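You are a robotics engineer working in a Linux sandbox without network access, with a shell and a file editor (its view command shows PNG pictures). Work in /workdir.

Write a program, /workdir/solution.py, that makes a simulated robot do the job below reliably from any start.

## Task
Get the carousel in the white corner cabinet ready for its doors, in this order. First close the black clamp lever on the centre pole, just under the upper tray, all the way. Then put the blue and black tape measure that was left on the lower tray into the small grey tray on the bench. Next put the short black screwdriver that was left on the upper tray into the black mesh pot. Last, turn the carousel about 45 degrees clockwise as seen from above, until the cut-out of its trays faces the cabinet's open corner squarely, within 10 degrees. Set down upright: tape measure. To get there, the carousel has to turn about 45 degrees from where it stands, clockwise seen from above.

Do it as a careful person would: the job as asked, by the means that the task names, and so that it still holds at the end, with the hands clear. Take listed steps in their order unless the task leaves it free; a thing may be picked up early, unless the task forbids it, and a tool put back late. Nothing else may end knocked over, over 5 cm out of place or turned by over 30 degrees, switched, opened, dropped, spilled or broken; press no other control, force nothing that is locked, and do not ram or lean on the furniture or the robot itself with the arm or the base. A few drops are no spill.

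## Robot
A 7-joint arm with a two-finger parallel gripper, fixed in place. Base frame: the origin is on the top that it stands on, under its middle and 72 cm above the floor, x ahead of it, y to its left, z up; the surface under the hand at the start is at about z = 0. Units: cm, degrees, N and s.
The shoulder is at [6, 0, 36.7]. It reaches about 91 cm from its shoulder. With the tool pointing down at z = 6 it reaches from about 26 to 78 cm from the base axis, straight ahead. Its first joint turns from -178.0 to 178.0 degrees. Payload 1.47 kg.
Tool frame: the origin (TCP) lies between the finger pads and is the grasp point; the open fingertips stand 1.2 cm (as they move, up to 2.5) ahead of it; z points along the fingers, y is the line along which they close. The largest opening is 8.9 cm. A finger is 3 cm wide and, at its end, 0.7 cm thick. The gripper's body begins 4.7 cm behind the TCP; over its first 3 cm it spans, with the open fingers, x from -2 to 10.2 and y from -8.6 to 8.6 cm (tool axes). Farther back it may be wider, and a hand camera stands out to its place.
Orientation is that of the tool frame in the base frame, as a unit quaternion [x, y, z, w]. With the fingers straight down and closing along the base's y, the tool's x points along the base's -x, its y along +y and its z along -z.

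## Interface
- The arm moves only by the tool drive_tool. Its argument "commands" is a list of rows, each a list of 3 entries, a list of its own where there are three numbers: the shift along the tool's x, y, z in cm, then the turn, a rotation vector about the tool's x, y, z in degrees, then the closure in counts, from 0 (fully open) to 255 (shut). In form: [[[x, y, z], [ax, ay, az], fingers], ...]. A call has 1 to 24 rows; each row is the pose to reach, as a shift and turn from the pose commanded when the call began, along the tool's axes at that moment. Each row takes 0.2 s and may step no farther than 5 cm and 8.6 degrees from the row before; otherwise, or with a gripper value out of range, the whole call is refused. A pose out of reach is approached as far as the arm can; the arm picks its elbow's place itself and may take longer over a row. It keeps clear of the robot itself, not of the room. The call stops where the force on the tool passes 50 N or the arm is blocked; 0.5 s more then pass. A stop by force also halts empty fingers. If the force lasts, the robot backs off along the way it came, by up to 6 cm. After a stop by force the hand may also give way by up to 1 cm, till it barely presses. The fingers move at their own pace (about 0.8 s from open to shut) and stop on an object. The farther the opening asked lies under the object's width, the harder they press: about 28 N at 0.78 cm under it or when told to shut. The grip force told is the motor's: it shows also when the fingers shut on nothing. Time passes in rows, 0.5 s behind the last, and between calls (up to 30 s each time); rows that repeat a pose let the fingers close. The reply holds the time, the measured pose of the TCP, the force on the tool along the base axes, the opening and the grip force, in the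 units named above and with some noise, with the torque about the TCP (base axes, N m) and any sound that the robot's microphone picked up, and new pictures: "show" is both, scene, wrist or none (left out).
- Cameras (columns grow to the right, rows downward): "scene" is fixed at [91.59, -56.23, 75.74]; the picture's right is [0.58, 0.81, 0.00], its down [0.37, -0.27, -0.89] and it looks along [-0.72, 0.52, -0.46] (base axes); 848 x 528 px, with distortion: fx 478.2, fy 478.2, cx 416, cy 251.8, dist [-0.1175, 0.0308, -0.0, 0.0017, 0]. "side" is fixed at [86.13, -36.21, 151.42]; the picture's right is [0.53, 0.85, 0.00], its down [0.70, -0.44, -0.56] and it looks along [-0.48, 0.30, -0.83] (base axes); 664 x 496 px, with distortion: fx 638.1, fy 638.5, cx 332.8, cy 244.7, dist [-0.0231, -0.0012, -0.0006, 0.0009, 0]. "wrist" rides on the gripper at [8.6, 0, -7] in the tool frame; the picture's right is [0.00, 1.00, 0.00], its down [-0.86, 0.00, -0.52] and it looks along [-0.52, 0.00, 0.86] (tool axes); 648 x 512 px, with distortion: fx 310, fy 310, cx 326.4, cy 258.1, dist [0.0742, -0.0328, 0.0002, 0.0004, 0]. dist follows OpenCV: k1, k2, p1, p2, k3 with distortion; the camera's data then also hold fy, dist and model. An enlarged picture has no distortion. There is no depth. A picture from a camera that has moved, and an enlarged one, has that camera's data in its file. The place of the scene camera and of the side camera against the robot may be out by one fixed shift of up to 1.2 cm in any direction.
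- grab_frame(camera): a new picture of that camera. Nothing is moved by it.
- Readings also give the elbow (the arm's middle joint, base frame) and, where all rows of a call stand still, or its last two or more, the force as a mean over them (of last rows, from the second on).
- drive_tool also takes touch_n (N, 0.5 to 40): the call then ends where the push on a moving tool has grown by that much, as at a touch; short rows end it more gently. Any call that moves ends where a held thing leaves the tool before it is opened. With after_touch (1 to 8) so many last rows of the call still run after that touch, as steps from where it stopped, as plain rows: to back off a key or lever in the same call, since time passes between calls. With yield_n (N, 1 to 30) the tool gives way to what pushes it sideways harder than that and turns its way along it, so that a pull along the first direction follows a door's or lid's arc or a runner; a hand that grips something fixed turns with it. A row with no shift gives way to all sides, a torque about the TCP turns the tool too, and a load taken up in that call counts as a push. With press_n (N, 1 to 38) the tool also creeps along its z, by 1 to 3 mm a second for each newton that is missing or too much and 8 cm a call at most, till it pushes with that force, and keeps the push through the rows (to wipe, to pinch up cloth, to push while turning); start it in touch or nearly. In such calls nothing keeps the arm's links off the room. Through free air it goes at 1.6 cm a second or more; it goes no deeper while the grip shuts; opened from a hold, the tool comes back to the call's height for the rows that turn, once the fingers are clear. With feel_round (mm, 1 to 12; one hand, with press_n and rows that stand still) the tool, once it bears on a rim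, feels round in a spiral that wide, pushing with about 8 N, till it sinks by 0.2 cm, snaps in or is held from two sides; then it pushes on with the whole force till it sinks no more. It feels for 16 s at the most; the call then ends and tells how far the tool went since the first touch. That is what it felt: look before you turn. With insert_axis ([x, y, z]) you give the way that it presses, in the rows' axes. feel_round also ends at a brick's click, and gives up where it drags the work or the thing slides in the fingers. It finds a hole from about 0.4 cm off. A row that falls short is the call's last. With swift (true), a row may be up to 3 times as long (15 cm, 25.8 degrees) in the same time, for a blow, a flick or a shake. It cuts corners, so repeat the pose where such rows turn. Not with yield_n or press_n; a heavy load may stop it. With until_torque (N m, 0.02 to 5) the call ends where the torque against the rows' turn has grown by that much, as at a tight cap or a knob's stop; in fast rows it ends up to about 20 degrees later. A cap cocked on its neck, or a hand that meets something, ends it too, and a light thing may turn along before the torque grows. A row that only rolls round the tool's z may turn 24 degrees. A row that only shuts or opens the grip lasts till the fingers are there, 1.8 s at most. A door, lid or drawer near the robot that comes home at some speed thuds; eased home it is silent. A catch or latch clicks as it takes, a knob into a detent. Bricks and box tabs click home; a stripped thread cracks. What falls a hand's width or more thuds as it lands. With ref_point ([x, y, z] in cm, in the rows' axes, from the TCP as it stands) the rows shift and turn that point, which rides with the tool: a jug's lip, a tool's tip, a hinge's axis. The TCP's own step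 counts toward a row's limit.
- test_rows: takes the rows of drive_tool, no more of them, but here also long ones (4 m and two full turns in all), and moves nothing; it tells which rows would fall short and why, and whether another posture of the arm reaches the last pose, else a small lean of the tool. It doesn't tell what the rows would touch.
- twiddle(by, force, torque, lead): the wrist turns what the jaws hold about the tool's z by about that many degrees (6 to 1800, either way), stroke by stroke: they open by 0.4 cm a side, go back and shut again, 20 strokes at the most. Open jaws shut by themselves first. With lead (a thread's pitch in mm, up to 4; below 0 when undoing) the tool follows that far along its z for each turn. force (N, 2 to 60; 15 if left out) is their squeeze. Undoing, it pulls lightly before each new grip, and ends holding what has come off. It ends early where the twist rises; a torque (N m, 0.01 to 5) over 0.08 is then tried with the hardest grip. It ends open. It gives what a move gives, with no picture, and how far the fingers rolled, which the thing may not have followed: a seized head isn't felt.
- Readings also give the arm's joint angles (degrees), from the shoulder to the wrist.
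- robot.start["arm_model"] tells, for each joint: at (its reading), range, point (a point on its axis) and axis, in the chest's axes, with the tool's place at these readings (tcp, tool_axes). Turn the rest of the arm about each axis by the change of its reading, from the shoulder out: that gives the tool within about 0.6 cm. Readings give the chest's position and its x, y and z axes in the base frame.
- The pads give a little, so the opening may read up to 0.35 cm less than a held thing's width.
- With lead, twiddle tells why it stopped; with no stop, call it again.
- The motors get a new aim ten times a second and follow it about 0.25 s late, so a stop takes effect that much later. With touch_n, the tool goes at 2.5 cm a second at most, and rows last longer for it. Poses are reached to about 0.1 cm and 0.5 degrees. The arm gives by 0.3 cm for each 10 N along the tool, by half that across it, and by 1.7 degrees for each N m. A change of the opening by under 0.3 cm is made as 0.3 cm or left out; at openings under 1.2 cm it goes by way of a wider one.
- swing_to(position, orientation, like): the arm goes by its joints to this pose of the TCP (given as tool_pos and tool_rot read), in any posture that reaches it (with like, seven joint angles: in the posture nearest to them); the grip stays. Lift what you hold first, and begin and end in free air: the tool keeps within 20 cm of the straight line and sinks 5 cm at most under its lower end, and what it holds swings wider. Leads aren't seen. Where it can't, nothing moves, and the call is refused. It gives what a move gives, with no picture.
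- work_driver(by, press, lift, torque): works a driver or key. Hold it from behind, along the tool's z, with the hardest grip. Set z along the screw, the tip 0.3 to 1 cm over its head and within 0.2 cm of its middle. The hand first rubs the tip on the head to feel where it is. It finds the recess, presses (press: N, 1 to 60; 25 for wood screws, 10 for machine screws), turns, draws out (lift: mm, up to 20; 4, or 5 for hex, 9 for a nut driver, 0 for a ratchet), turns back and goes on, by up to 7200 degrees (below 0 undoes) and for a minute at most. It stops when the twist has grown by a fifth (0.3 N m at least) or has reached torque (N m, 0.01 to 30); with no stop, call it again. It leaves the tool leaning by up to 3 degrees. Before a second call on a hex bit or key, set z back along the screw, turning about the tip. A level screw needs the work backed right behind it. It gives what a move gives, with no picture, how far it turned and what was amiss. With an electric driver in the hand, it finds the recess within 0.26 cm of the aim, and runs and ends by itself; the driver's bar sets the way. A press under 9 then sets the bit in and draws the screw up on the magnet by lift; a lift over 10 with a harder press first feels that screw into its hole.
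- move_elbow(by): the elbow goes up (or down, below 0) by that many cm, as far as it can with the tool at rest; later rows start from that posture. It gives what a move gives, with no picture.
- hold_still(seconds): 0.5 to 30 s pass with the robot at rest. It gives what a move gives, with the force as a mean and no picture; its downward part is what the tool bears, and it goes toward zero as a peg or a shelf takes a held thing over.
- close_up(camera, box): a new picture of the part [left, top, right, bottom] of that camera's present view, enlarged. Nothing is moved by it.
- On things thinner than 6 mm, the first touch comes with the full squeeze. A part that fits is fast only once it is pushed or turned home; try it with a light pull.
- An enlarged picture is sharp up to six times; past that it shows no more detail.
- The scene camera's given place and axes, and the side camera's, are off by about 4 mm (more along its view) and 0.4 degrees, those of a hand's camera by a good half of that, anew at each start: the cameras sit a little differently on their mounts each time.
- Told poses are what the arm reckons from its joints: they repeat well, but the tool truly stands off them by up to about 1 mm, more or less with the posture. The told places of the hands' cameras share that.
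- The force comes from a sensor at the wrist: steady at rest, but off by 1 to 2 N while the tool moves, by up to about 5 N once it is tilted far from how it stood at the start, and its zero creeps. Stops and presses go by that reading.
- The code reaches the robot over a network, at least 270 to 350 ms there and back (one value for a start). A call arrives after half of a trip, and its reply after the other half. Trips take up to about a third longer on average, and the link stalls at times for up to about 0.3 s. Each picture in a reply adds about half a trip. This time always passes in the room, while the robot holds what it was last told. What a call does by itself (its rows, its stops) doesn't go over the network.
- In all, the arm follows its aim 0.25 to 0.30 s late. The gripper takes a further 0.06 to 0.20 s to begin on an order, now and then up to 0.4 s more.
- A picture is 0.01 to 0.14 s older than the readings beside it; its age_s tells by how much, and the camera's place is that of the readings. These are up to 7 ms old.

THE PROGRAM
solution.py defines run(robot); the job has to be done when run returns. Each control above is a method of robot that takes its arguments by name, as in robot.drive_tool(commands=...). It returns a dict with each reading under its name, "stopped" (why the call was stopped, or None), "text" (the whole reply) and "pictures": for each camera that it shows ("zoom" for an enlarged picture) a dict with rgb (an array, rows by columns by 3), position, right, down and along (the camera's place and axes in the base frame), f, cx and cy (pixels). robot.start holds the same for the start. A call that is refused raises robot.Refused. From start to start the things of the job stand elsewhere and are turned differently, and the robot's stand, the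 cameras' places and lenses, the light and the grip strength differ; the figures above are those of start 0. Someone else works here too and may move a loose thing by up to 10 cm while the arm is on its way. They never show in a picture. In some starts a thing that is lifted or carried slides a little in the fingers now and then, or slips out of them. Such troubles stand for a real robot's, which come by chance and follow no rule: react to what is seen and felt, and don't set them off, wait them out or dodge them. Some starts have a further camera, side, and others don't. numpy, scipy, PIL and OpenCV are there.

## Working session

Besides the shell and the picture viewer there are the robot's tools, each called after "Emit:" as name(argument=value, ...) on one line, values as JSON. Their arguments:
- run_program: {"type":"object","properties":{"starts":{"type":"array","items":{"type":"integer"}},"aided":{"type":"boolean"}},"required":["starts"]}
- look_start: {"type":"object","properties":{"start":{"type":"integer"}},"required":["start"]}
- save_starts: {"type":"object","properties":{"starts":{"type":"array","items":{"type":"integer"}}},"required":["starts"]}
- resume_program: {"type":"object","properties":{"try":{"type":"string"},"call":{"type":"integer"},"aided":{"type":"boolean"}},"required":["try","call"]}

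Start 0 reads:
t: 0.0
tool_pos: [30.84, 8.61, 69.96]
tool_rot: [-0.001, 1.0, 0.001, 0.001]
contact_force: [0.0, 0.0, 0.0]
torque: [0.0, 0.0, 0.0]
grip_width: 8.88
grasp_force: 0.0
joint angles: [73.2, -19.0, -30.8, 63.1, -13.1, 132.4, -145.2]
elbow: [7.01, -5.81, 65.89]
chest position: [0.01, 0.0, 36.69]
chest axes: [[1.0, 0.0004, 0.0], [-0.0004, 1.0, 0.0], [0.0, 0.0, 1.0]]
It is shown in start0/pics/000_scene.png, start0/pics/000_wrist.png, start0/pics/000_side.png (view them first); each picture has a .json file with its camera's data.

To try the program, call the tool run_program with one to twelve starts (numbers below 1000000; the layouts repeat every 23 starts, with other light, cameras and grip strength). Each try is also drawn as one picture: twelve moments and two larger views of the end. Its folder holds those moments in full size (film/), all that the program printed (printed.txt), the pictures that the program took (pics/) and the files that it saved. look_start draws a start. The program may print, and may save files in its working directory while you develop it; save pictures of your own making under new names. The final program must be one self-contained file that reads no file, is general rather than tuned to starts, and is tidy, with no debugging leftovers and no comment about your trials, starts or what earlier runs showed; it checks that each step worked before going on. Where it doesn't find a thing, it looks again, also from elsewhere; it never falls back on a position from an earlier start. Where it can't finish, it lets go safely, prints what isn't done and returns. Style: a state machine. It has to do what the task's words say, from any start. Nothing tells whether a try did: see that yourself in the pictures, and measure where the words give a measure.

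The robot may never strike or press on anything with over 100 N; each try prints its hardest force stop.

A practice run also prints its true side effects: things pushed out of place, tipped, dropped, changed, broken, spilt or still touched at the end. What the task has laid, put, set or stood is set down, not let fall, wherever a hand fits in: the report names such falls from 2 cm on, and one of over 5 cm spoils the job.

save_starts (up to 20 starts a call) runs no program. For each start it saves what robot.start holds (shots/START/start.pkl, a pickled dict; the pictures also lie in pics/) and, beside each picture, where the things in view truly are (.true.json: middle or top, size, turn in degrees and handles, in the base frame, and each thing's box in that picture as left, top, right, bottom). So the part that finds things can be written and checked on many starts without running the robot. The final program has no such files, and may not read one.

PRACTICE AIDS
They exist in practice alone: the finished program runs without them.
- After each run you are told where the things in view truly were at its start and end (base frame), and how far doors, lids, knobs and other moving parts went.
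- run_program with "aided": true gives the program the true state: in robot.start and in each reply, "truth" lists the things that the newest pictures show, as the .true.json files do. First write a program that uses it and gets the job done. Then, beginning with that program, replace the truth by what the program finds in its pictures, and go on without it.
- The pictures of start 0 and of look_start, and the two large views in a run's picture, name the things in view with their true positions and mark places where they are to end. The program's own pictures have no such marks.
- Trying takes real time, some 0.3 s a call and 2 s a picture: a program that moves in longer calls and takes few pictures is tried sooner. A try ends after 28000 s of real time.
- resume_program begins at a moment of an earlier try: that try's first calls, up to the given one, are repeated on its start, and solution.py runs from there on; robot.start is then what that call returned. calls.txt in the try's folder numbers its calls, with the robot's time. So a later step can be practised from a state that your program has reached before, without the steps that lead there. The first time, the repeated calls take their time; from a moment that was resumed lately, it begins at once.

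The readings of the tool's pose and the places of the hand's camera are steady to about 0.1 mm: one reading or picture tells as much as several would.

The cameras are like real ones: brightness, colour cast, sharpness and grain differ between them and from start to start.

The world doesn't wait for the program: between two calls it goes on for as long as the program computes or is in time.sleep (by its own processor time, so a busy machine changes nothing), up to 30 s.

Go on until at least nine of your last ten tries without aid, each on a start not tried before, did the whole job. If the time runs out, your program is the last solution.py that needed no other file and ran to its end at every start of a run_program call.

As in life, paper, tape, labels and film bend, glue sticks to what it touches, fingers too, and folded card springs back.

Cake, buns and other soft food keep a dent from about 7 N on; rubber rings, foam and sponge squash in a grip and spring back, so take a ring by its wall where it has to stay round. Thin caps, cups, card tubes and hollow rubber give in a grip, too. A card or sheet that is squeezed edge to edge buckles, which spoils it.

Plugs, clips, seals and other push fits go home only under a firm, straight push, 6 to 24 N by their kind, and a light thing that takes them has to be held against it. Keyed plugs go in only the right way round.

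```bash
cd /workdir; ls -laR . | head -50; cat start0/pics/*.json; nproc; free -g; python3 -V; pip list 2>/dev/null
```

```text
.:
total 16
drwxr-xr-x  4 agent agent 4096 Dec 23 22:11 .
drwxr-xr-x 22 root  root  4096 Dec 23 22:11 ..
drwxr-xr-x  2 agent agent 4096 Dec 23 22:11 pics
drwxr-xr-x  3 agent agent 4096 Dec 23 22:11 start0

./pics:
total 8
drwxr-xr-x 2 agent agent 4096 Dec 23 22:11 .
drwxr-xr-x 4 agent agent 4096 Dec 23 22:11 ..

./start0:
total 12
drwxr-xr-x 3 agent agent 4096 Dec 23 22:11 .
drwxr-xr-x 4 agent agent 4096 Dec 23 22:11 ..
drwxr-xr-x 2 agent agent 4096 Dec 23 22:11 pics

./start0/pics:
total 1304
drwxr-xr-x 2 agent agent   4096 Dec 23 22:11 .
drwxr-xr-x 3 agent agent   4096 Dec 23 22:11 ..
-rw-r--r-- 1 agent agent    269 Jan  1  1970 000_scene.json
-rw-r--r-- 1 agent agent 514918 Jan  1  1970 000_scene.png
-rw-r--r-- 1 agent agent    275 Jan  1  1970 000_side.json
-rw-r--r-- 1 agent agent 426283 Jan  1  1970 000_side.png
-rw-r--r-- 1 agent agent    266 Jan  1  1970 000_wrist.json
-rw-r--r-- 1 agent agent 366944 Jan  1  1970 000_wrist.png
{"position": [91.59, -56.23, 75.74], "right": [0.5827, 0.8127, 0.0], "down": [0.3712, -0.2661, -0.8896], "along": [-0.723, 0.5183, -0.4567], "f": 478.2, "cx": 416.0, "cy": 251.8, "fy": 478.2, "dist": [-0.1175, 0.0308, -0.0, 0.0017, 0], "model": "radial", "age_s": 0.03}{"position": [86.13, -36.21, 151.42], "right": [0.5302, 0.8479, 0.0], "down": [0.7011, -0.4385, -0.5623], "along": [-0.4767, 0.2981, -0.827], "f": 638.1, "cx": 332.8, "cy": 244.7, "fy": 638.5, "dist": [-0.0231, -0.0012, -0.0006, 0.0009, 0], "model": "radial", "age_s": 0.025}{"position": [22.25, 8.53, 76.96], "right": [-0.0009, 1.0, 0.0], "down": [0.8547, 0.0008, 0.5192], "along": [0.5192, 0.0006, -0.8547], "f": 310.0, "cx": 326.4, "cy": 258.1, "fy":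 310.0, "dist": [0.0742, -0.0328, 0.0002, 0.0004, 0], "model": "radial", "age_s": 0.024}2
               total        used        free      shared  buff/cache   available
Mem:               3           0           3           0           0           3
Swap:              0           0           0
Python 3.13.15
```

View /workdir/start0/pics/000_scene.png

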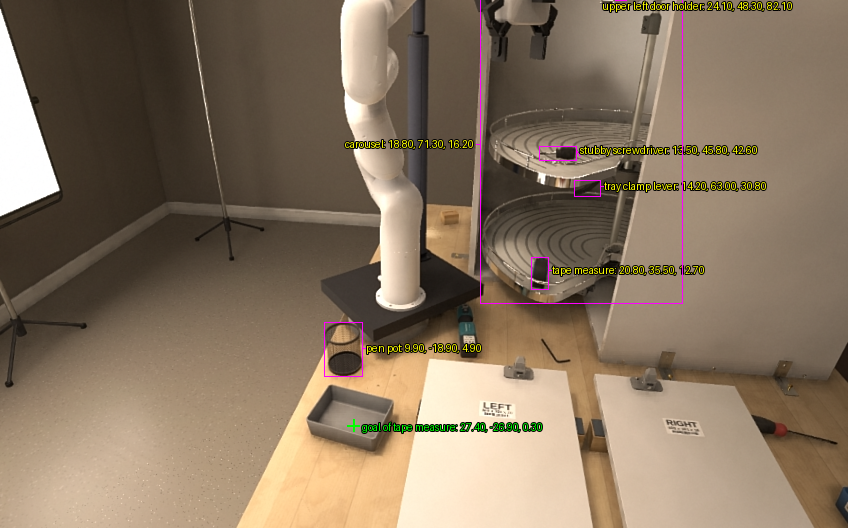

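View /workdir/start0/pics/000_wrist.png

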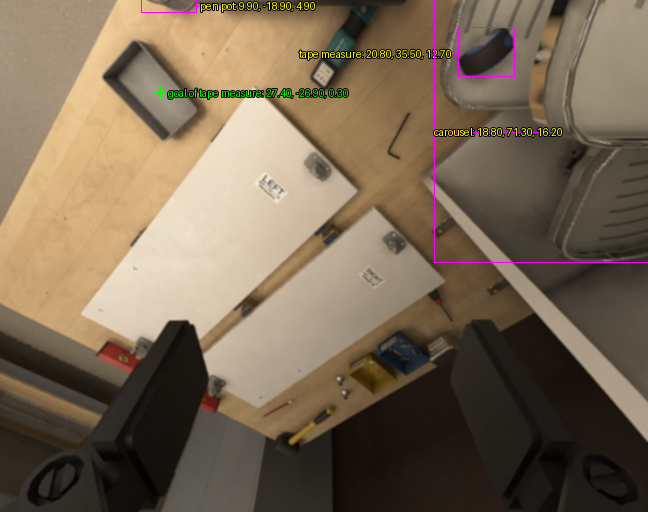

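View /workdir/start0/pics/000_side.png

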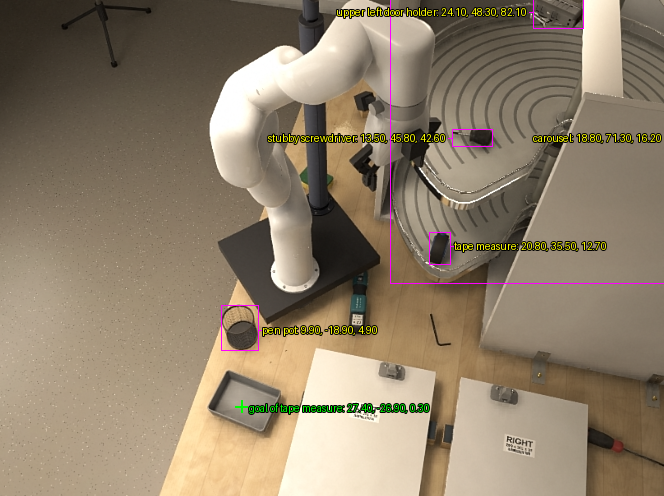

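Emit:
save_starts(starts=[0,1,2,3,4,5,6,7,8,9,10,11])

```text
shots/0: start.pkl, pics/000_scene.true.json, pics/000_wrist.true.json, pics/000_side.true.json
shots/1: start.pkl, pics/000_scene.true.json, pics/000_wrist.true.json, pics/000_side.true.json
shots/2: start.pkl, pics/000_scene.true.json, pics/000_wrist.true.json, pics/000_side.true.json
shots/3: start.pkl, pics/000_scene.true.json, pics/000_wrist.true.json, pics/000_side.true.json
shots/4: start.pkl, pics/000_scene.true.json, pics/000_wrist.true.json, pics/000_side.true.json
shots/5: start.pkl, pics/000_scene.true.json, pics/000_wrist.true.json, pics/000_side.true.json
shots/6: start.pkl, pics/000_scene.true.json, pics/000_wrist.true.json, pics/000_side.true.json
shots/7: start.pkl, pics/000_scene.true.json, pics/000_wrist.true.json, pics/000_side.true.json
shots/8: start.pkl, pics/000_scene.true.json, pics/000_wrist.true.json, pics/000_side.true.json
shots/9: start.pkl, pics/000_scene.true.json, pics/000_wrist.true.json, pics/000_side.true.json
shots/10: start.pkl, pics/000_scene.true.json, pics/000_wrist.true.json, pics/000_side.true.json
shots/11: start.pkl, pics/000_scene.true.json, pics/000_wrist.true.json, pics/000_side.true.json
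```

```bash
cd /workdir; ls -la shots/0 shots/0/pics; for f in shots/0/pics/*.true.json; do echo $f; cat $f; echo; done; python3 -c "
import pickle
d=pickle.load(open('shots/0/start.pkl','rb'))
for k,v in d.items():
    if k=='pictures':
        for c,p in v.items(): print(c,{a:(b if a!='rgb' else b.shape) for a,b in p.items()})
    else: print(k,v)
"; python3 -c "
import cv2,numpy,scipy,PIL;print(cv2.__version__,numpy.__version__,scipy.__version__,PIL.__version__)
import importlib
for m in ['matplotlib','sklearn','torch','skimage','numba']:
    try: importlib.import_module(m); print(m,'ok')
    except Exception as e: print(m,'no')
"; which gcc g++ cc
```

```text
shots/0:
total 3264
drwxr-xr-x  3 agent agent    4096 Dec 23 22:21 .
drwxr-xr-x 14 agent agent    4096 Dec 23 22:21 ..
drwxr-xr-x  2 agent agent    4096 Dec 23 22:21 pics
-rw-r--r--  1 agent agent 3329977 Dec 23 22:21 start.pkl

shots/0/pics:
total 1340
drwxr-xr-x 2 agent agent   4096 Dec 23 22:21 .
drwxr-xr-x 3 agent agent   4096 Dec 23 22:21 ..
-rw-r--r-- 1 agent agent    269 Jan  1  1970 000_scene.json
-rw-r--r-- 1 agent agent 526138 Jan  1  1970 000_scene.png
-rw-r--r-- 1 agent agent   1326 Jan  1  1970 000_scene.true.json
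-rw-r--r-- 1 agent agent    275 Jan  1  1970 000_side.json
-rw-r--r-- 1 agent agent 427111 Jan  1  1970 000_side.png
-rw-r--r-- 1 agent agent   1296 Jan  1  1970 000_side.true.json
-rw-r--r-- 1 agent agent    266 Jan  1  1970 000_wrist.json
-rw-r--r-- 1 agent agent 379486 Jan  1  1970 000_wrist.png
-rw-r--r-- 1 agent agent   1235 Jan  1  1970 000_wrist.true.json
shots/0/pics/000_scene.true.json
{"time_s": 0.0, "things": [{"name": "tray clamp lever", "centre": [14.2, 63.0, 30.8], "handles": [[11.7, 60.8, 27.7]], "moves": "turns", "axis": [-0.67, 0.74, 0.0], "pivot": [15.7, 64.4, 34.6], "now": 70.0, "shut_open": [0.0, 70.0], "box": [574, 180, 600, 196]}, {"name": "tape measure", "centre": [20.8, 35.5, 12.7], "size": [7.2, 3.2, 6.7], "yaw": 128.0, "tilt": 1, "foot_top_z": [9.4, 16.1], "box": [531, 257, 548, 289]}, {"name": "grey fittings tray", "top": [27.4, -26.9, 0.3], "size": [9.4, 13.4], "yaw": -54.0}, {"name": "stubby screwdriver", "centre": [13.5, 45.8, 42.6], "size": [9.5, 3.6, 3.3], "yaw": -141.0, "tilt": 0, "foot_top_z": [40.9, 44.2], "handles": [[15.5, 47.4, 42.5]], "box": [539, 146, 576, 160]}, {"name": "pen pot", "centre": [9.9, -18.9, 4.9], "size": [8.0, 8.0, 9.8], "yaw": 19.0, "tilt": 0, "foot_top_z": [0.0, 9.8], "box": [324, 322, 362, 376]}, {"name": "carousel", "centre": [18.8, 71.3, 16.2], "handles": [[29.0, 41.3, 13.7], [49.2, 61.5, 13.7]], "moves": "turns", "axis": [0.0, 0.0, 1.0], "pivot": [21.2, 69.3, 3.0], "now": 45.0, "shut_open": [0.0, 360.0], "box": [480, -15, 682, 303]}, {"name": "upper left door holder", "centre": [24.1, 48.3, 82.1], "moves": "turns", "axis": [0.0, 0.0, 1.0], "pivot": [22.2, 47.1, 82.1], "now": 18.0, "shut_open": [0.0, 19.0], "box": [602, -18, 650, -1]}]}
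shots/0/pics/000_side.true.json
{"time_s": 0.0, "things": [{"name": "tray clamp lever", "centre": [14.2, 63.0, 30.8], "handles": [[11.7, 60.8, 27.7]], "moves": "turns", "axis": [-0.67, 0.74, 0.0], "pivot": [15.7, 64.4, 34.6], "now": 70.0, "shut_open": [0.0, 70.0]}, {"name": "tape measure", "centre": [20.8, 35.5, 12.7], "size": [7.2, 3.2, 6.7], "yaw": 128.0, "tilt": 1, "foot_top_z": [9.4, 16.1], "box": [429, 232, 450, 264]}, {"name": "grey fittings tray", "top": [27.4, -26.9, 0.3], "size": [9.4, 13.4], "yaw": -54.0}, {"name": "stubby screwdriver", "centre": [13.5, 45.8, 42.6], "size": [9.5, 3.6, 3.3], "yaw": -141.0, "tilt": 0, "foot_top_z": [40.9, 44.2], "handles": [[15.5, 47.4, 42.5]], "box": [452, 129, 492, 146]}, {"name": "pen pot", "centre": [9.9, -18.9, 4.9], "size": [8.0, 8.0, 9.8], "yaw": 19.0, "tilt": 0, "foot_top_z": [0.0, 9.8], "box": [221, 305, 258, 350]}, {"name": "carousel", "centre": [18.8, 71.3, 16.2], "handles": [[29.0, 41.3, 13.7], [49.2, 61.5, 13.7]], "moves": "turns", "axis": [0.0, 0.0, 1.0], "pivot": [21.2, 69.3, 3.0], "now": 45.0, "shut_open": [0.0, 360.0], "box": [390, -12, 674, 283]}, {"name": "upper left door holder", "centre": [24.1, 48.3, 82.1], "moves": "turns", "axis": [0.0, 0.0, 1.0], "pivot": [22.2, 47.1, 82.1], "now": 18.0, "shut_open": [0.0, 19.0], "box": [533, -7, 583, 28]}]}
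shots/0/pics/000_wrist.true.json
{"time_s": 0.0, "things": [{"name": "tray clamp lever", "centre": [14.2, 63.0, 30.8], "handles": [[11.7, 60.8, 27.7]], "moves": "turns", "axis": [-0.67, 0.74, 0.0], "pivot": [15.7, 64.4, 34.6], "now": 70.0, "shut_open": [0.0, 70.0]}, {"name": "tape measure", "centre": [20.8, 35.5, 12.7], "size": [7.2, 3.2, 6.7], "yaw": 128.0, "tilt": 1, "foot_top_z": [9.4, 16.1], "box": [458, 27, 514, 76]}, {"name": "grey fittings tray", "top": [27.4, -26.9, 0.3], "size": [9.4, 13.4], "yaw": -54.0}, {"name": "stubby screwdriver", "centre": [13.5, 45.8, 42.6], "size": [9.5, 3.6, 3.3], "yaw": -141.0, "tilt": 0, "foot_top_z": [40.9, 44.2], "handles": [[15.5, 47.4, 42.5]]}, {"name": "pen pot", "centre": [9.9, -18.9, 4.9], "size": [8.0, 8.0, 9.8], "yaw": 19.0, "tilt": 0, "foot_top_z": [0.0, 9.8], "box": [141, -4, 196, 12]}, {"name": "carousel", "centre": [18.8, 71.3, 16.2], "handles": [[29.0, 41.3, 13.7], [49.2, 61.5, 13.7]], "moves": "turns", "axis": [0.0, 0.0, 1.0], "pivot": [21.2, 69.3, 3.0], "now": 45.0, "shut_open": [0.0, 360.0], "box": [434, -3, 658, 262]}, {"name": "upper left door holder", "centre": [24.1, 48.3, 82.1], "moves": "turns", "axis": [0.0, 0.0, 1.0], "pivot": [22.2, 47.1, 82.1], "now": 18.0, "shut_open": [0.0, 19.0]}]}
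stopped None
text t: 0.0
tool_pos: [30.84, 8.61, 69.96]
tool_rot: [-0.001, 1.0, 0.001, 0.001]
contact_force: [0.0, 0.0, 0.0]
torque: [0.0, 0.0, 0.0]
grip_width: 8.88
grasp_force: 0.0
joint angles: [73.2, -19.0, -30.8, 63.1, -13.1, 132.4, -145.2]
elbow: [7.01, -5.81, 65.89]
chest position: [0.01, 0.0, 36.69]
chest axes: [[1.0, 0.0004, 0.0], [-0.0004, 1.0, 0.0], [0.0, 0.0, 1.0]]
t 0.0
tool_pos [30.84, 8.61, 69.96]
tool_rot [-0.001, 1.0, 0.001, 0.001]
contact_force [0.0, 0.0, 0.0]
torque [0.0, 0.0, 0.0]
grip_width 8.88
grasp_force 0.0
joint angles [73.2, -19.0, -30.8, 63.1, -13.1, 132.4, -145.2]
elbow [7.01, -5.81, 65.89]
chest position [0.01, 0.0, 36.69]
chest axes [[1.0, 0.0004, 0.0], [-0.0004, 1.0, 0.0], [0.0, 0.0, 1.0]]
scene {'position': array([ 91.59, -56.23,  75.74]), 'right': array([0.5827, 0.8127, 0.    ]), 'down': array([ 0.3712, -0.2661, -0.8896]), 'along': array([-0.723 ,  0.5183, -0.4567]), 'f': 478.2, 'cx': 416.0, 'cy': 251.8, 'fy': 478.2, 'dist': array([-0.1175,  0.0308, -0.    ,  0.0017,  0.    ]), 'model': 'radial', 'age_s': 0.03, 'rgb': (528, 848, 3)}
wrist {'position': array([22.25,  8.53, 76.96]), 'right': array([-9.e-04,  1.e+00,  0.e+00]), 'down': array([8.547e-01, 8.000e-04, 5.192e-01]), 'along': array([ 5.192e-01,  6.000e-04, -8.547e-01]), 'f': 310.0, 'cx': 326.4, 'cy': 258.1, 'fy': 310.0, 'dist': array([ 0.0742, -0.0328,  0.0002,  0.0004,  0.    ]), 'model': 'radial', 'age_s': 0.024, 'rgb': (512, 648, 3)}
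side {'position': array([ 86.13, -36.21, 151.42]), 'right': array([0.5302, 0.8479, 0.    ]), 'down': array([ 0.7011, -0.4385, -0.5623]), 'along': array([-0.4767,  0.2981, -0.827 ]), 'f': 638.1, 'cx': 332.8, 'cy': 244.7, 'fy': 638.5, 'dist': array([-0.0231, -0.0012, -0.0006,  0.0009,  0.    ]), 'model': 'radial', 'age_s': 0.025, 'rgb': (496, 664, 3)}
arm_model {'at': [73.16, -18.97, -30.77, 63.11, -13.09, 132.43, -145.22], 'range': [[-175.0, 175.0], [-116.0, 118.0], [-175.0, 175.0], [-3.0, 181.0], [-175.0, 175.0], [-95.0, 178.0], [-175.0, 175.0]], 'point': [[6.0, 0.0, 0.0], [6.0, 0.0, 0.0], [3.24, -9.12, 27.71], [7.05, -5.81, 29.18], [24.54, 4.24, 57.92], [24.54, 4.24, 57.92], [30.81, 8.59, 48.24]], 'axis': [[0.0, 0.0, 1.0], [-0.9571, 0.2897, 0.0], [-0.0942, -0.3112, 0.9457], [-0.6822, 0.712, 0.1664], [0.6041, 0.4206, 0.6769], [-0.5712, 0.8208, -0.0003], [0.0026, 0.0014, -1.0]], 'slides': [False, False, False, False, False, False, False], 'tcp': [30.85, 8.61, 33.26], 'tool_axes': [[-1.0, -0.0009, -0.0026], [-0.0009, 1.0, 0.0014], [0.0026, 0.0014, -1.0]]}
4.12.0 2.3.5 1.16.1 12.3.0
matplotlib no
sklearn no
torch no
skimage no
numba nowhich: no gcc in (/usr/local/sbin:/usr/local/bin:/usr/sbin:/usr/bin:/sbin:/bin)
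which: no g++ in (/usr/local/sbin:/usr/local/bin:/usr/sbin:/usr/bin:/sbin:/bin)
which: no cc in (/usr/local/sbin:/usr/local/bin:/usr/sbin:/usr/bin:/sbin:/bin)
```

Emit:
save_starts(starts=[12,13,14,15,16,17,18,19,20,21,22])

```text
shots/12: start.pkl, pics/000_scene.true.json, pics/000_wrist.true.json, pics/000_side.true.json
shots/13: start.pkl, pics/000_scene.true.json, pics/000_wrist.true.json, pics/000_side.true.json
shots/14: start.pkl, pics/000_scene.true.json, pics/000_wrist.true.json, pics/000_side.true.json
shots/15: start.pkl, pics/000_scene.true.json, pics/000_wrist.true.json, pics/000_side.true.json
shots/16: start.pkl, pics/000_scene.true.json, pics/000_wrist.true.json, pics/000_side.true.json
shots/17: start.pkl, pics/000_scene.true.json, pics/000_wrist.true.json, pics/000_side.true.json
shots/18: start.pkl, pics/000_scene.true.json, pics/000_wrist.true.json, pics/000_side.true.json
shots/19: start.pkl, pics/000_scene.true.json, pics/000_wrist.true.json, pics/000_side.true.json
shots/20: start.pkl, pics/000_scene.true.json, pics/000_wrist.true.json, pics/000_side.true.json
shots/21: start.pkl, pics/000_scene.true.json, pics/000_wrist.true.json, pics/000_side.true.json
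shots/22: start.pkl, pics/000_scene.true.json, pics/000_wrist.true.json, pics/000_side.true.json
```

```bash
cd /workdir; cat > summ.py <<'E'
import json,pickle,sys,numpy as np,os
for s in sorted(int(x) for x in os.listdir('shots')):
    d=pickle.load(open(f'shots/{s}/start.pkl','rb'))
    T={}
    for c in d['pictures']:
        for t in json.load(open(f'shots/{s}/pics/000_{c}.true.json'))['things']: T[t['name']]=t
    print('==',s,list(d['pictures']),d['tool_pos'],d['joint angles'],d['chest position'],'scene',d['pictures']['scene']['position'],d['pictures']['scene']['f'],d['pictures']['scene']['rgb'].shape)
    for n,t in T.items():
        print('    ',{k:v for k,v in t.items() if k not in('box','moves')})
E
python3 summ.py | head -120
```

```text
== 0 ['scene', 'wrist', 'side'] [30.84, 8.61, 69.96] [73.2, -19.0, -30.8, 63.1, -13.1, 132.4, -145.2] [0.01, 0.0, 36.69] scene [ 91.59 -56.23  75.74] 478.2 (528, 848, 3)
     {'name': 'tray clamp lever', 'centre': [14.2, 63.0, 30.8], 'handles': [[11.7, 60.8, 27.7]], 'axis': [-0.67, 0.74, 0.0], 'pivot': [15.7, 64.4, 34.6], 'now': 70.0, 'shut_open': [0.0, 70.0]}
     {'name': 'tape measure', 'centre': [20.8, 35.5, 12.7], 'size': [7.2, 3.2, 6.7], 'yaw': 128.0, 'tilt': 1, 'foot_top_z': [9.4, 16.1]}
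     {'name': 'grey fittings tray', 'top': [27.4, -26.9, 0.3], 'size': [9.4, 13.4], 'yaw': -54.0}
     {'name': 'stubby screwdriver', 'centre': [13.5, 45.8, 42.6], 'size': [9.5, 3.6, 3.3], 'yaw': -141.0, 'tilt': 0, 'foot_top_z': [40.9, 44.2], 'handles': [[15.5, 47.4, 42.5]]}
     {'name': 'pen pot', 'centre': [9.9, -18.9, 4.9], 'size': [8.0, 8.0, 9.8], 'yaw': 19.0, 'tilt': 0, 'foot_top_z': [0.0, 9.8]}
     {'name': 'carousel', 'centre': [18.8, 71.3, 16.2], 'handles': [[29.0, 41.3, 13.7], [49.2, 61.5, 13.7]], 'axis': [0.0, 0.0, 1.0], 'pivot': [21.2, 69.3, 3.0], 'now': 45.0, 'shut_open': [0.0, 360.0]}
     {'name': 'upper left door holder', 'centre': [24.1, 48.3, 82.1], 'axis': [0.0, 0.0, 1.0], 'pivot': [22.2, 47.1, 82.1], 'now': 18.0, 'shut_open': [0.0, 19.0]}
== 1 ['scene', 'wrist', 'side'] [20.88, 24.26, 66.79] [47.2, -17.2, 7.2, 73.8, 2.5, 123.3, -124.6] [0.0, -0.02, 36.7] scene [ 98.75 -75.09  62.84] 477.6 (528, 848, 3)
     {'name': 'tray clamp lever', 'centre': [21.3, 55.9, 30.8], 'handles': [[18.8, 53.7, 27.7]], 'axis': [-0.67, 0.74, 0.0], 'pivot': [22.8, 57.3, 34.6], 'now': 70.0, 'shut_open': [0.0, 70.0]}
     {'name': 'tape measure', 'centre': [27.2, 28.7, 12.7], 'size': [7.2, 3.2, 6.7], 'yaw': 118.0, 'tilt': 1, 'foot_top_z': [9.4, 16.1]}
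     {'name': 'grey fittings tray', 'top': [35.1, -39.3, 0.3], 'size': [9.4, 13.4], 'yaw': -160.0}
     {'name': 'stubby screwdriver', 'centre': [15.4, 41.4, 42.6], 'size': [9.5, 3.6, 3.3], 'yaw': 62.0, 'tilt': 0, 'foot_top_z': [40.9, 44.2], 'handles': [[14.2, 39.1, 42.5]]}
     {'name': 'pen pot', 'centre': [19.6, -26.2, 4.9], 'size': [8.0, 8.0, 9.8], 'yaw': 43.0, 'tilt': 0, 'foot_top_z': [0.0, 9.8]}
     {'name': 'carousel', 'centre': [25.9, 64.3, 16.2], 'handles': [[36.1, 34.2, 13.7], [56.3, 54.4, 13.7]], 'axis': [0.0, 0.0, 1.0], 'pivot': [28.3, 62.2, 3.0], 'now': 45.0, 'shut_open': [0.0, 360.0]}
     {'name': 'upper left door holder', 'centre': [31.2, 41.2, 82.1], 'axis': [0.0, 0.0, 1.0], 'pivot': [29.3, 40.0, 82.1], 'now': 18.0, 'shut_open': [0.0, 19.0]}
== 2 ['scene', 'wrist', 'side'] [28.45, 14.85, 69.62] [54.8, -14.7, -13.6, 64.2, -4.5, 130.1, -141.3] [0.01, -0.0, 36.69] scene [ 98.33 -96.13  78.61] 630.3 (528, 848, 3)
     {'name': 'tray clamp lever', 'centre': [17.7, 59.4, 30.8], 'handles': [[15.3, 57.2, 27.7]], 'axis': [-0.67, 0.74, 0.0], 'pivot': [19.2, 60.8, 34.6], 'now': 70.0, 'shut_open': [0.0, 70.0]}
     {'name': 'tape measure', 'centre': [21.5, 50.6, 12.7], 'size': [7.2, 3.2, 6.7], 'yaw': -78.0, 'tilt': 1, 'foot_top_z': [9.4, 16.1]}
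     {'name': 'grey fittings tray', 'top': [19.5, -29.5, 0.3], 'size': [9.4, 13.4], 'yaw': 139.0}
     {'name': 'stubby screwdriver', 'centre': [23.8, 39.8, 42.6], 'size': [9.5, 3.6, 3.3], 'yaw': -58.0, 'tilt': 0, 'foot_top_z': [40.9, 44.2], 'handles': [[22.4, 42.0, 42.5]]}
     {'name': 'pen pot', 'centre': [10.9, -18.5, 4.9], 'size': [8.0, 8.0, 9.8], 'yaw': -169.0, 'tilt': 0, 'foot_top_z': [0.0, 9.8]}
     {'name': 'carousel', 'centre': [22.4, 67.8, 16.2], 'handles': [[32.5, 37.8, 13.7], [52.7, 58.0, 13.7]], 'axis': [0.0, 0.0, 1.0], 'pivot': [24.7, 65.8, 3.0], 'now': 45.0, 'shut_open': [0.0, 360.0]}
     {'name': 'upper left door holder', 'centre': [27.7, 44.7, 82.1], 'axis': [0.0, 0.0, 1.0], 'pivot': [25.7, 43.6, 82.1], 'now': 18.0, 'shut_open': [0.0, 19.0]}
== 3 ['scene', 'wrist', 'side'] [32.68, 0.9, 58.91] [56.2, -38.1, -26.7, 99.3, -17.5, 114.8, -152.9] [0.01, -0.01, 36.7] scene [101.77 -64.07  57.87] 523.4 (528, 848, 3)
     {'name': 'tray clamp lever', 'centre': [14.2, 63.0, 30.8], 'handles': [[11.7, 60.8, 27.7]], 'axis': [-0.67, 0.74, 0.0], 'pivot': [15.7, 64.3, 34.6], 'now': 70.0, 'shut_open': [0.0, 70.0]}
     {'name': 'tape measure', 'centre': [7.9, 37.8, 12.7], 'size': [7.2, 3.2, 6.7], 'yaw': 74.0, 'tilt': 1, 'foot_top_z': [9.4, 16.1]}
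     {'name': 'grey fittings tray', 'top': [32.5, -36.6, 0.3], 'size': [9.4, 13.4], 'yaw': 107.0}
     {'name': 'stubby screwdriver', 'centre': [19.4, 51.6, 42.6], 'size': [9.5, 3.6, 3.3], 'yaw': 70.0, 'tilt': 0, 'foot_top_z': [40.9, 44.2], 'handles': [[18.5, 49.2, 42.5]]}
     {'name': 'pen pot', 'centre': [19.0, -20.0, 4.9], 'size': [8.0, 8.0, 9.8], 'yaw': 139.0, 'tilt': 0, 'foot_top_z': [0.0, 9.8]}
     {'name': 'carousel', 'centre': [18.9, 71.3, 16.2], 'handles': [[29.0, 41.3, 13.7], [49.2, 61.5, 13.7]], 'axis': [0.0, 0.0, 1.0], 'pivot': [21.2, 69.3, 3.0], 'now': 45.0, 'shut_open': [0.0, 360.0]}
== 4 ['scene', 'wrist', 'side'] [9.33, 38.09, 66.75] [75.8, 3.0, 10.1, 52.6, -0.6, 124.5, -94.5] [-0.01, -0.0, 36.7] scene [ 46.94 -99.78  49.21] 526.3 (528, 848, 3)
     {'name': 'tray clamp lever', 'centre': [14.2, 63.0, 30.8], 'handles': [[11.7, 60.8, 27.7]], 'axis': [-0.67, 0.74, 0.0], 'pivot': [15.7, 64.4, 34.6], 'now': 70.0, 'shut_open': [0.0, 70.0]}
     {'name': 'tape measure', 'centre': [10.1, 45.4, 12.7], 'size': [7.2, 3.2, 6.7], 'yaw': 169.0, 'tilt': 1, 'foot_top_z': [9.4, 16.1]}
     {'name': 'grey fittings tray', 'top': [35.0, -33.1, 0.3], 'size': [9.4, 13.4], 'yaw': -145.0}
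     {'name': 'stubby screwdriver', 'centre': [11.9, 53.2, 42.6], 'size': [9.5, 3.6, 3.3], 'yaw': 104.0, 'tilt': 0, 'foot_top_z': [40.9, 44.2], 'handles': [[12.5, 50.7, 42.5]]}
     {'name': 'pen pot', 'centre': [18.3, -22.3, 4.9], 'size': [8.0, 8.0, 9.8], 'yaw': -67.0, 'tilt': 0, 'foot_top_z': [0.0, 9.8]}
     {'name': 'carousel', 'centre': [18.8, 71.3, 16.2], 'handles': [[29.0, 41.3, 13.7], [49.2, 61.5, 13.7]], 'axis': [0.0, 0.0, 1.0], 'pivot': [21.2, 69.3, 3.0], 'now': 45.0, 'shut_open': [0.0, 360.0]}
     {'name': 'upper left door holder', 'centre': [24.1, 48.3, 82.1], 'axis': [0.0, 0.0, 1.0], 'pivot': [22.2, 47.1, 82.1], 'now': 18.0, 'shut_open': [0.0, 19.0]}
     {'name': 'upper carousel tray', 'centre': [18.0, 72.5, 40.0], 'handles': [[29.0, 41.3, 45.2], [49.2, 61.5, 45.2]], 'axis': [0.0, 0.0, 1.0], 'now': -7.0, 'shut_open': [0.0, 12.0]}
== 5 ['scene', 'wrist', 'side'] [32.63, -1.72, 58.91] [58.4, -40.8, -29.0, 99.1, -20.7, 116.4, -153.8] [-0.01, -0.0, 36.71] scene [ 57.34 -97.85  48.45] 548.0 (528, 848, 3)
     {'name': 'tray clamp lever', 'centre': [17.7, 59.4, 30.8], 'handles': [[15.3, 57.2, 27.7]], 'axis': [-0.67, 0.74, 0.0], 'pivot': [19.2, 60.8, 34.6], 'now': 70.0, 'shut_open': [0.0, 70.0]}
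     {'name': 'tape measure', 'centre': [9.7, 36.3, 12.7], 'size': [7.2, 3.2, 6.7], 'yaw': -61.0, 'tilt': 1, 'foot_top_z': [9.4, 16.1]}
     {'name': 'grey fittings tray', 'top': [34.5, -31.1, 0.3], 'size': [9.4, 13.4], 'yaw': -16.0}
     {'name': 'stubby screwdriver', 'centre': [20.9, 32.0, 42.6], 'size': [9.5, 3.6, 3.3], 'yaw': -149.0, 'tilt': 0, 'foot_top_z': [40.9, 44.2], 'handles': [[23.2, 33.3, 42.5]]}
     {'name': 'pen pot', 'centre': [13.5, -21.3, 4.9], 'size': [8.0, 8.0, 9.8], 'yaw': -145.0, 'tilt': 0, 'foot_top_z': [0.0, 9.8]}
     {'name': 'carousel', 'centre': [22.4, 67.8, 16.2], 'handles': [[32.6, 37.8, 13.7], [52.7, 58.0, 13.7]], 'axis': [0.0, 0.0, 1.0], 'pivot': [24.7, 65.8, 3.0], 'now': 45.0, 'shut_open': [0.0, 360.0]}
== 6 ['scene', 'wrist', 'side'] [17.47, 26.87, 66.74] [63.4, -15.8, 2.3, 72.9, 0.7, 122.9, -114.1] [0.0, 0.0, 36.71] scene [ 75.72 -87.54  56.22] 472.8 (528, 848, 3)
     {'name': 'tray clamp lever', 'centre': [14.2, 63.0, 30.8], 'handles': [[11.7, 60.8, 27.7]], 'axis': [-0.67, 0.74, 0.0], 'pivot': [15.7, 64.4, 34.6], 'now': 70.0, 'shut_open': [0.0, 70.0]}
     {'name': 'tape measure', 'centre': [17.5, 45.9, 12.7], 'size': [7.2, 3.2, 6.7], 'yaw': -132.0, 'tilt': 1, 'foot_top_z': [9.4, 16.1]}
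     {'name': 'grey fittings tray', 'top': [30.3, -36.7, 0.3], 'size': [9.4, 13.4], 'yaw': -17.0}
     {'name': 'stubby screwdriver', 'centre': [18.9, 52.1, 42.6], 'size': [9.5, 3.6, 3.3], 'yaw': 124.0, 'tilt': 0, 'foot_top_z': [40.9, 44.2], 'handles': [[20.4, 49.9, 42.5]]}
     {'name': 'pen pot', 'centre': [13.0, -22.1, 4.9], 'size': [8.0, 8.0, 9.8], 'yaw': -176.0, 'tilt': 0, 'foot_top_z': [0.0, 9.8]}
     {'name': 'carousel', 'centre': [18.8, 71.3, 16.2], 'handles': [[29.0, 41.3, 13.7], [49.2, 61.5, 13.7]], 'axis': [0.0, 0.0, 1.0], 'pivot': [21.2, 69.3, 3.0], 'now': 45.0, 'shut_open': [0.0, 360.0]}
     {'name': 'upper left door holder', 'centre': [24.1, 48.3, 82.1], 'axis': [0.0, 0.0, 1.0], 'pivot': [22.2, 47.1, 82.1], 'now': 18.0, 'shut_open': [0.0, 19.0]}
== 7 ['scene', 'wrist', 'side'] [15.36, 28.11, 66.72] [70.2, -15.1, 1.0, 72.3, 0.3, 122.9, -108.7] [-0.01, 0.01, 36.71] scene [121.65 -82.81  90.51] 608.2 (528, 848, 3)
     {'name': 'tray clamp lever', 'centre': [21.3, 55.9, 30.8], 'handles': [[18.8, 53.7, 27.7]], 'axis': [-0.67, 0.74, 0.0], 'pivot': [22.8, 57.3, 34.6], 'now': 70.0, 'shut_open': [0.0, 70.0]}
     {'name': 'tape measure', 'centre': [29.7, 46.5, 12.7], 'size': [7.2, 3.2, 6.7], 'yaw': 80.0, 'tilt': 1, 'foot_top_z': [9.4, 16.1]}
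     {'name': 'grey fittings tray', 'top': [33.4, -37.1, 0.3], 'size': [9.4, 13.4], 'yaw': -58.0}
     {'name': 'stubby screwdriver', 'centre': [17.6, 50.3, 42.6], 'size': [9.5, 3.6, 3.3], 'yaw': 141.0, 'tilt': 0, 'foot_top_z': [40.9, 44.2], 'handles': [[19.6, 48.6, 42.5]]}
     {'name': 'pen pot', 'centre': [18.5, -23.3, 4.9], 'size': [8.0, 8.0, 9.8], 'yaw': 13.0, 'tilt': 0, 'foot_top_z': [0.0, 9.8]}
     {'name': 'carousel', 'centre': [25.9, 64.3, 16.2], 'handles': [[36.1, 34.2, 13.7], [56.3, 54.4, 13.7]], 'axis': [0.0, 0.0, 1.0], 'pivot': [28.3, 62.2, 3.0], 'now': 45.0, 'shut_open': [0.0, 360.0]}
     {'name': 'upper left door holder', 'centre': [31.2, 41.2, 82.1], 'axis': [0.0, 0.0, 1.0], 'pivot': [29.3, 40.0, 82.1], 'now': 18.0, 'shut_open': [0.0, 19.0]}
== 8 ['scene', 'wrist', 'side'] [30.77, 24.18, 66.8] [37.6, -5.4, 5.7, 62.4, 0.7, 122.9, -136.3] [-0.0, 0.0, 36.69] scene [100.57 -62.94  62.03] 484.7 (528, 848, 3)
     {'name': 'tray clamp lever', 'centre': [14.2, 63.0, 30.8], 'handles': [[11.7, 60.8, 27.7]], 'axis': [-0.67, 0.74, 0.0], 'pivot': [15.7, 64.4, 34.6], 'now': 70.0, 'shut_open': [0.0, 70.0]}
     {'name': 'tape measure', 'centre': [10.0, 48.6, 12.7], 'size': [7.2, 3.2, 6.7], 'yaw': -54.0, 'tilt': 1, 'foot_top_z': [9.4, 16.1]}
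     {'name': 'grey fittings tray', 'top': [29.3, -37.6, 0.3], 'size': [9.4, 13.4], 'yaw': 42.0}
     {'name': 'stubby screwdriver', 'centre': [17.9, 40.4, 42.6], 'size': [9.5, 3.6, 3.3], 'yaw': -3.0, 'tilt': 0, 'foot_top_z': [40.9, 44.2], 'handles': [[15.3, 40.5, 42.5]]}
     {'name': 'pen pot', 'centre': [20.2, -24.4, 4.9], 'size': [8.0, 8.0, 9.8], 'yaw': 171.0, 'tilt': 0, 'foot_top_z': [0.0, 9.8]}
     {'name': 'carousel', 'centre': [18.8, 71.3, 16.2], 'handles': [[29.0, 41.3, 13.7], [49.2, 61.5, 13.7]], 'axis': [0.0, 0.0, 1.0], 'pivot': [21.2, 69.3, 3.0], 'now': 45.0, 'shut_open': [0.0, 360.0]}
     {'name': 'upper left door holder', 'centre': [24.1, 48.3, 82.1], 'axis': [0.0, 0.0, 1.0], 'pivot': [22.2, 47.1, 82.1], 'now': 18.0, 'shut_open': [0.0, 19.0]}
== 9 ['scene', 'wrist', 'side'] [32.73, 0.75, 59.04] [43.1, -34.9, -21.4, 99.9, -13.1, 112.5, -159.7] [0.0, 0.01, 36.68] scene [ 95.46 -59.44  62.28] 515.2 (528, 848, 3)
     {'name': 'tray clamp lever', 'centre': [14.2, 63.0, 30.8], 'handles': [[11.7, 60.8, 27.7]], 'axis': [-0.67, 0.74, 0.0], 'pivot': [15.7, 64.3, 34.6], 'now': 70.0, 'shut_open': [0.0, 70.0]}
     {'name': 'tape measure', 'centre': [18.1, 43.2, 12.7], 'size': [7.2, 3.2, 6.7], 'yaw': 91.0, 'tilt': 1, 'foot_top_z': [9.4, 16.1]}
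     {'name': 'grey fittings tray', 'top': [32.7, -24.7, 0.3], 'size': [9.4, 13.4], 'yaw': -141.0}
     {'name': 'stubby screwdriver', 'centre': [21.1, 42.6, 42.6], 'size': [9.5, 3.6, 3.3], 'yaw': -146.0, 'tilt': 0, 'foot_top_z': [40.9, 44.2], 'handles': [[23.3, 44.1, 42.5]]}
     {'name': 'pen pot', 'centre': [13.6, -19.2, 4.9], 'size': [8.0, 8.0, 9.8], 'yaw': 131.0, 'tilt': 0, 'foot_top_z': [0.0, 9.8]}
     {'name': 'carousel', 'centre': [18.9, 71.3, 16.2], 'handles': [[29.0, 41.3, 13.7], [49.2, 61.5, 13.7]], 'axis': [0.0, 0.0, 1.0], 'pivot': [21.2, 69.3, 3.0], 'now': 45.0, 'shut_open': [0.0, 360.0]}
== 10 ['scene', 'wrist', 'side'] [31.07, 9.24, 58.98] [60.4, -34.8, -20.8, 100.0, -12.7, 112.3, -141.9] [0.01, -0.01, 36.7] scene [ 94.11 -68.7   55.95] 533.7 (528, 848, 3)
     {'name': 'tray clamp lever', 'centre': [21.3, 55.9, 30.8], 'handles': [[18.8, 53.7, 27.7]], 'axis': [-0.67, 0.74, 0.0], 'pivot': [22.8, 57.3, 34.6], 'now': 70.0, 'shut_open': [0.0, 70.0]}
     {'name': 'tape measure', 'centre': [23.1, 40.6, 12.7], 'size': [7.2, 3.2, 6.7], 'yaw': 14.0, 'tilt': 1, 'foot_top_z': [9.4, 16.1]}
     {'name': 'grey fittings tray', 'top': [33.1, -28.1, 0.3], 'size': [9.4, 13.4], 'yaw': -40.0}
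     {'name': 'stubby screwdriver', 'centre': [30.1, 46.2, 42.6], 'size': [9.5, 3.6, 3.3], 'yaw': -24.0, 'tilt': 0, 'foot_top_z': [40.9, 44.2], 'handles': [[27.7, 47.2, 42.5]]}
     {'name': 'pen pot', 'centre': [14.8, -23.2, 4.9], 'size': [8.0, 8.0, 9.8], 'yaw': 19.0, 'tilt': 0, 'foot_top_z': [0.0, 9.8]}
     {'name': 'carousel', 'centre': [25.9, 64.3, 16.2], 'handles': [[36.1, 34.2, 13.7], [56.3, 54.4, 13.7]], 'axis': [0.0, 0.0, 1.0], 'pivot': [28.3, 62.2, 3.0], 'now': 45.0, 'shut_open': [0.0, 360.0]}
     {'name': 'upper left door holder', 'centre': [31.2, 41.2, 82.1], 'axis': [0.0, 0.0, 1.0], 'pivot': [29.3, 40.0, 82.1], 'now': 18.0, 'shut_open': [0.0, 19.0]}
== 11 ['scene', 'wrist', 'side'] [12.28, 33.55, 66.78] [70.7, -6.5, 7.2, 63.6, 1.0, 122.8, -101.5] [0.01, -0.01, 36.71] scene [  42.43 -106.33   53.38] 535.2 (528, 848, 3)
     {'name': 'tray clamp lever', 'centre': [17.7, 59.4, 30.8], 'handles': [[15.3, 57.2, 27.7]], 'axis': [-0.67, 0.74, 0.0], 'pivot': [19.2, 60.8, 34.6], 'now': 70.0, 'shut_open': [0.0, 70.0]}
     {'name': 'tape measure', 'centre': [17.3, 33.2, 12.7], 'size': [7.2, 3.2, 6.7], 'yaw': 45.0, 'tilt': 1, 'foot_top_z': [9.4, 16.1]}
     {'name': 'grey fittings tray', 'top': [40.8, -35.8, 0.3], 'size': [9.4, 13.4], 'yaw': 50.0}
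     {'name': 'stubby screwdriver', 'centre': [14.5, 38.5, 42.6], 'size': [9.5, 3.6, 3.3], 'yaw': 16.0, 'tilt': 0, 'foot_top_z': [40.9, 44.2], 'handles': [[12.0, 37.8, 42.5]]}
     {'name': 'pen pot', 'centre': [17.9, -24.0, 4.9], 'size': [8.0, 8.0, 9.8], 'yaw': -93.0, 'tilt': 0, 'foot_top_z': [0.0, 9.8]}
     {'name': 'carousel', 'centre': [22.4, 67.8, 16.2], 'handles': [[32.5, 37.8, 13.7], [52.7, 58.0, 13.7]], 'axis': [0.0, 0.0, 1.0], 'pivot': [24.7, 65.8, 3.0], 'now': 45.0, 'shut_open': [0.0, 360.0]}
     {'name': 'upper left door holder', 'centre': [27.7, 44.7, 82.1], 'axis': [0.0, 0.0, 1.0], 'pivot': [25.7, 43.6, 82.1], 'now': 18.0, 'shut_open': [0.0, 19.0]}
== 12 ['scene', 'wrist', 'side'] [32.62, 2.0, 58.92] [63.0, -39.5, -28.0, 99.2, -19.4, 115.7, -148.0] [0.0, 0.0, 36.71] scene [ 84.44 -83.99  47.62] 514.4 (528, 848, 3)
     {'name': 'tray clamp lever', 'centre': [14.2, 63.0, 30.8], 'handles': [[11.7, 60.8, 27.7]], 'axis': [-0.67, 0.74, 0.0], 'pivot': [15.7, 64.3, 34.6], 'now': 70.0, 'shut_open': [0.0, 70.0]}
     {'name': 'tape measure', 'centre': [14.1, 56.3, 12.7], 'size': [7.2, 3.2, 6.7], 'yaw': 178.0, 'tilt': 1, 'foot_top_z': [9.4, 16.1]}
     {'name': 'grey fittings tray', 'top': [28.8, -38.2, 0.3], 'size': [9.4, 13.4], 'yaw': 69.0}
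     {'name': 'stubby screwdriver', 'centre': [6.4, 42.9, 42.6], 'size': [9.5, 3.6, 3.3], 'yaw': 167.0, 'tilt': 0, 'foot_top_z': [40.9, 44.2], 'handles': [[8.9, 42.3, 42.5]]}
     {'name': 'pen pot', 'centre': [14.6, -21.1, 4.9], 'size': [8.0, 8.0, 9.8], 'yaw': -68.0, 'tilt': 0, 'foot_top_z': [0.0, 9.8]}
     {'name': 'carousel', 'centre': [18.9, 71.3, 16.2], 'handles': [[29.0, 41.3, 13.7], [49.2, 61.5, 13.7]], 'axis': [0.0, 0.0, 1.0], 'pivot': [21.2, 69.3, 3.0], 'now': 45.0, 'shut_open': [0.0, 360.0]}
== 13 ['scene', 'wrist', 'side'] [32.36, 4.22, 58.94] [57.5, -36.6, -24.3, 99.7, -15.5, 113.6, -148.8] [-0.0, 0.01, 36.71] scene [108.46 -40.64  67.69] 548.1 (528, 848, 3)
     {'name': 'tray clamp lever', 'centre': [10.7, 66.5, 30.8], 'handles': [[8.2, 64.3, 27.7]], 'axis': [-0.67, 0.74, 0.0], 'pivot': [12.2, 67.9, 34.6], 'now': 70.0, 'shut_open': [0.0, 70.0]}
     {'name': 'tape measure', 'centre': [10.7, 41.8, 12.7], 'size': [7.2, 3.2, 6.7], 'yaw': -12.0, 'tilt': 1, 'foot_top_z': [9.4, 16.1]}
     {'name': 'grey fittings tray', 'top': [26.0, -32.9, 0.3], 'size': [9.4, 13.4], 'yaw': 98.0}
     {'name': 'stubby screwdriver', 'centre': [7.6, 47.7, 42.6], 'size': [9.5, 3.6, 3.3], 'yaw': 141.0, 'tilt': 0, 'foot_top_z': [40.9, 44.2], 'handles': [[9.7, 46.0, 42.5]]}
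     {'name': 'pen pot', 'centre': [10.5, -20.2, 4.9], 'size': [8.0, 8.0, 9.8], 'yaw': 115.0, 'tilt': 0, 'foot_top_z': [0.0, 9.8]}
     {'name': 'carousel', 'centre': [15.3, 74.9, 16.2], 'handles': [[25.5, 44.8, 13.7], [45.7, 65.0, 13.7]], 'axis': [0.0, 0.0, 1.0], 'pivot': [17.7, 72.8, 3.0], 'now': 45.0, 'shut_open': [0.0, 360.0]}
== 14 ['scene', 'wrist', 'side'] [31.29, 6.83, 66.79] [69.9, -26.6, -27.8, 76.2, -15.1, 126.7, -144.5] [0.01, -0.0, 36.69] scene [   8.83 -110.91   57.17] 493.1 (528, 848, 3)
     {'name': 'tray clamp lever', 'centre': [54.6, 39.5, 30.8], 'handles': [[51.3, 39.7, 27.7]], 'axis': [0.05, 1.0, 0.0], 'pivot': [56.6, 39.4, 34.6], 'now': 70.0, 'shut_open': [0.0, 70.0]}
     {'name': 'tape measure', 'centre': [40.8, 25.3, 12.7], 'size': [7.2, 3.2, 6.7], 'yaw': 117.0, 'tilt': 1, 'foot_top_z': [9.4, 16.1]}
     {'name': 'grey fittings tray', 'top': [4.3, -44.1, 0.3], 'size': [9.4, 13.4], 'yaw': 27.0}
     {'name': 'stubby screwdriver', 'centre': [43.0, 33.0, 42.6], 'size': [9.5, 3.6, 3.3], 'yaw': -170.0, 'tilt': 0, 'foot_top_z': [40.9, 44.2], 'handles': [[45.6, 33.4, 42.5]]}
     {'name': 'pen pot', 'centre': [4.7, -22.3, 4.9], 'size': [8.0, 8.0, 9.8], 'yaw': -160.0, 'tilt': 0, 'foot_top_z': [0.0, 9.8]}
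     {'name': 'carousel', 'centre': [63.8, 42.1, 16.2], 'handles': [[49.7, 13.7, 13.7], [78.3, 13.7, 13.7]], 'axis': [0.0, 0.0, 1.0], 'pivot': [64.0, 39.0, 3.0], 'now': 45.0, 'shut_open': [0.0, 360.0]}
     {'name': 'upper left door holder', 'centre': [51.2, 22.0, 82.1], 'axis': [0.0, 0.0, 1.0], 'pivot': [49.0, 22.6, 82.1], 'now': 18.0, 'shut_open': [0.0, 19.0]}
== 15 ['scene', 'wrist', 'side'] [21.22, 23.94, 66.8] [50.2, -17.3, 4.6, 74.0, 1.7, 123.2, -124.6] [-0.0, 0.02, 36.69] scene [ 71.61 -93.04  55.06] 464.5 (528, 848, 3)
     {'name': 'tray clamp lever', 'centre': [14.2, 63.0, 30.8], 'handles': [[11.7, 60.8, 27.7]], 'axis': [-0.67, 0.74, 0.0], 'pivot': [15.7, 64.4, 34.6], 'now': 70.0, 'shut_open': [0.0, 70.0]}
     {'name': 'tape measure', 'centre': [23.6, 39.9, 12.7], 'size': [7.2, 3.2, 6.7], 'yaw': 72.0, 'tilt': 1, 'foot_top_z': [9.4, 16.1]}
     {'name': 'grey fittings tray', 'top': [33.4, -38.9, 0.3], 'size': [9.4, 13.4], 'yaw': -83.0}Exception ignored on flushing sys.stdout:
BrokenPipeError: [Errno 32] Broken pipe
```

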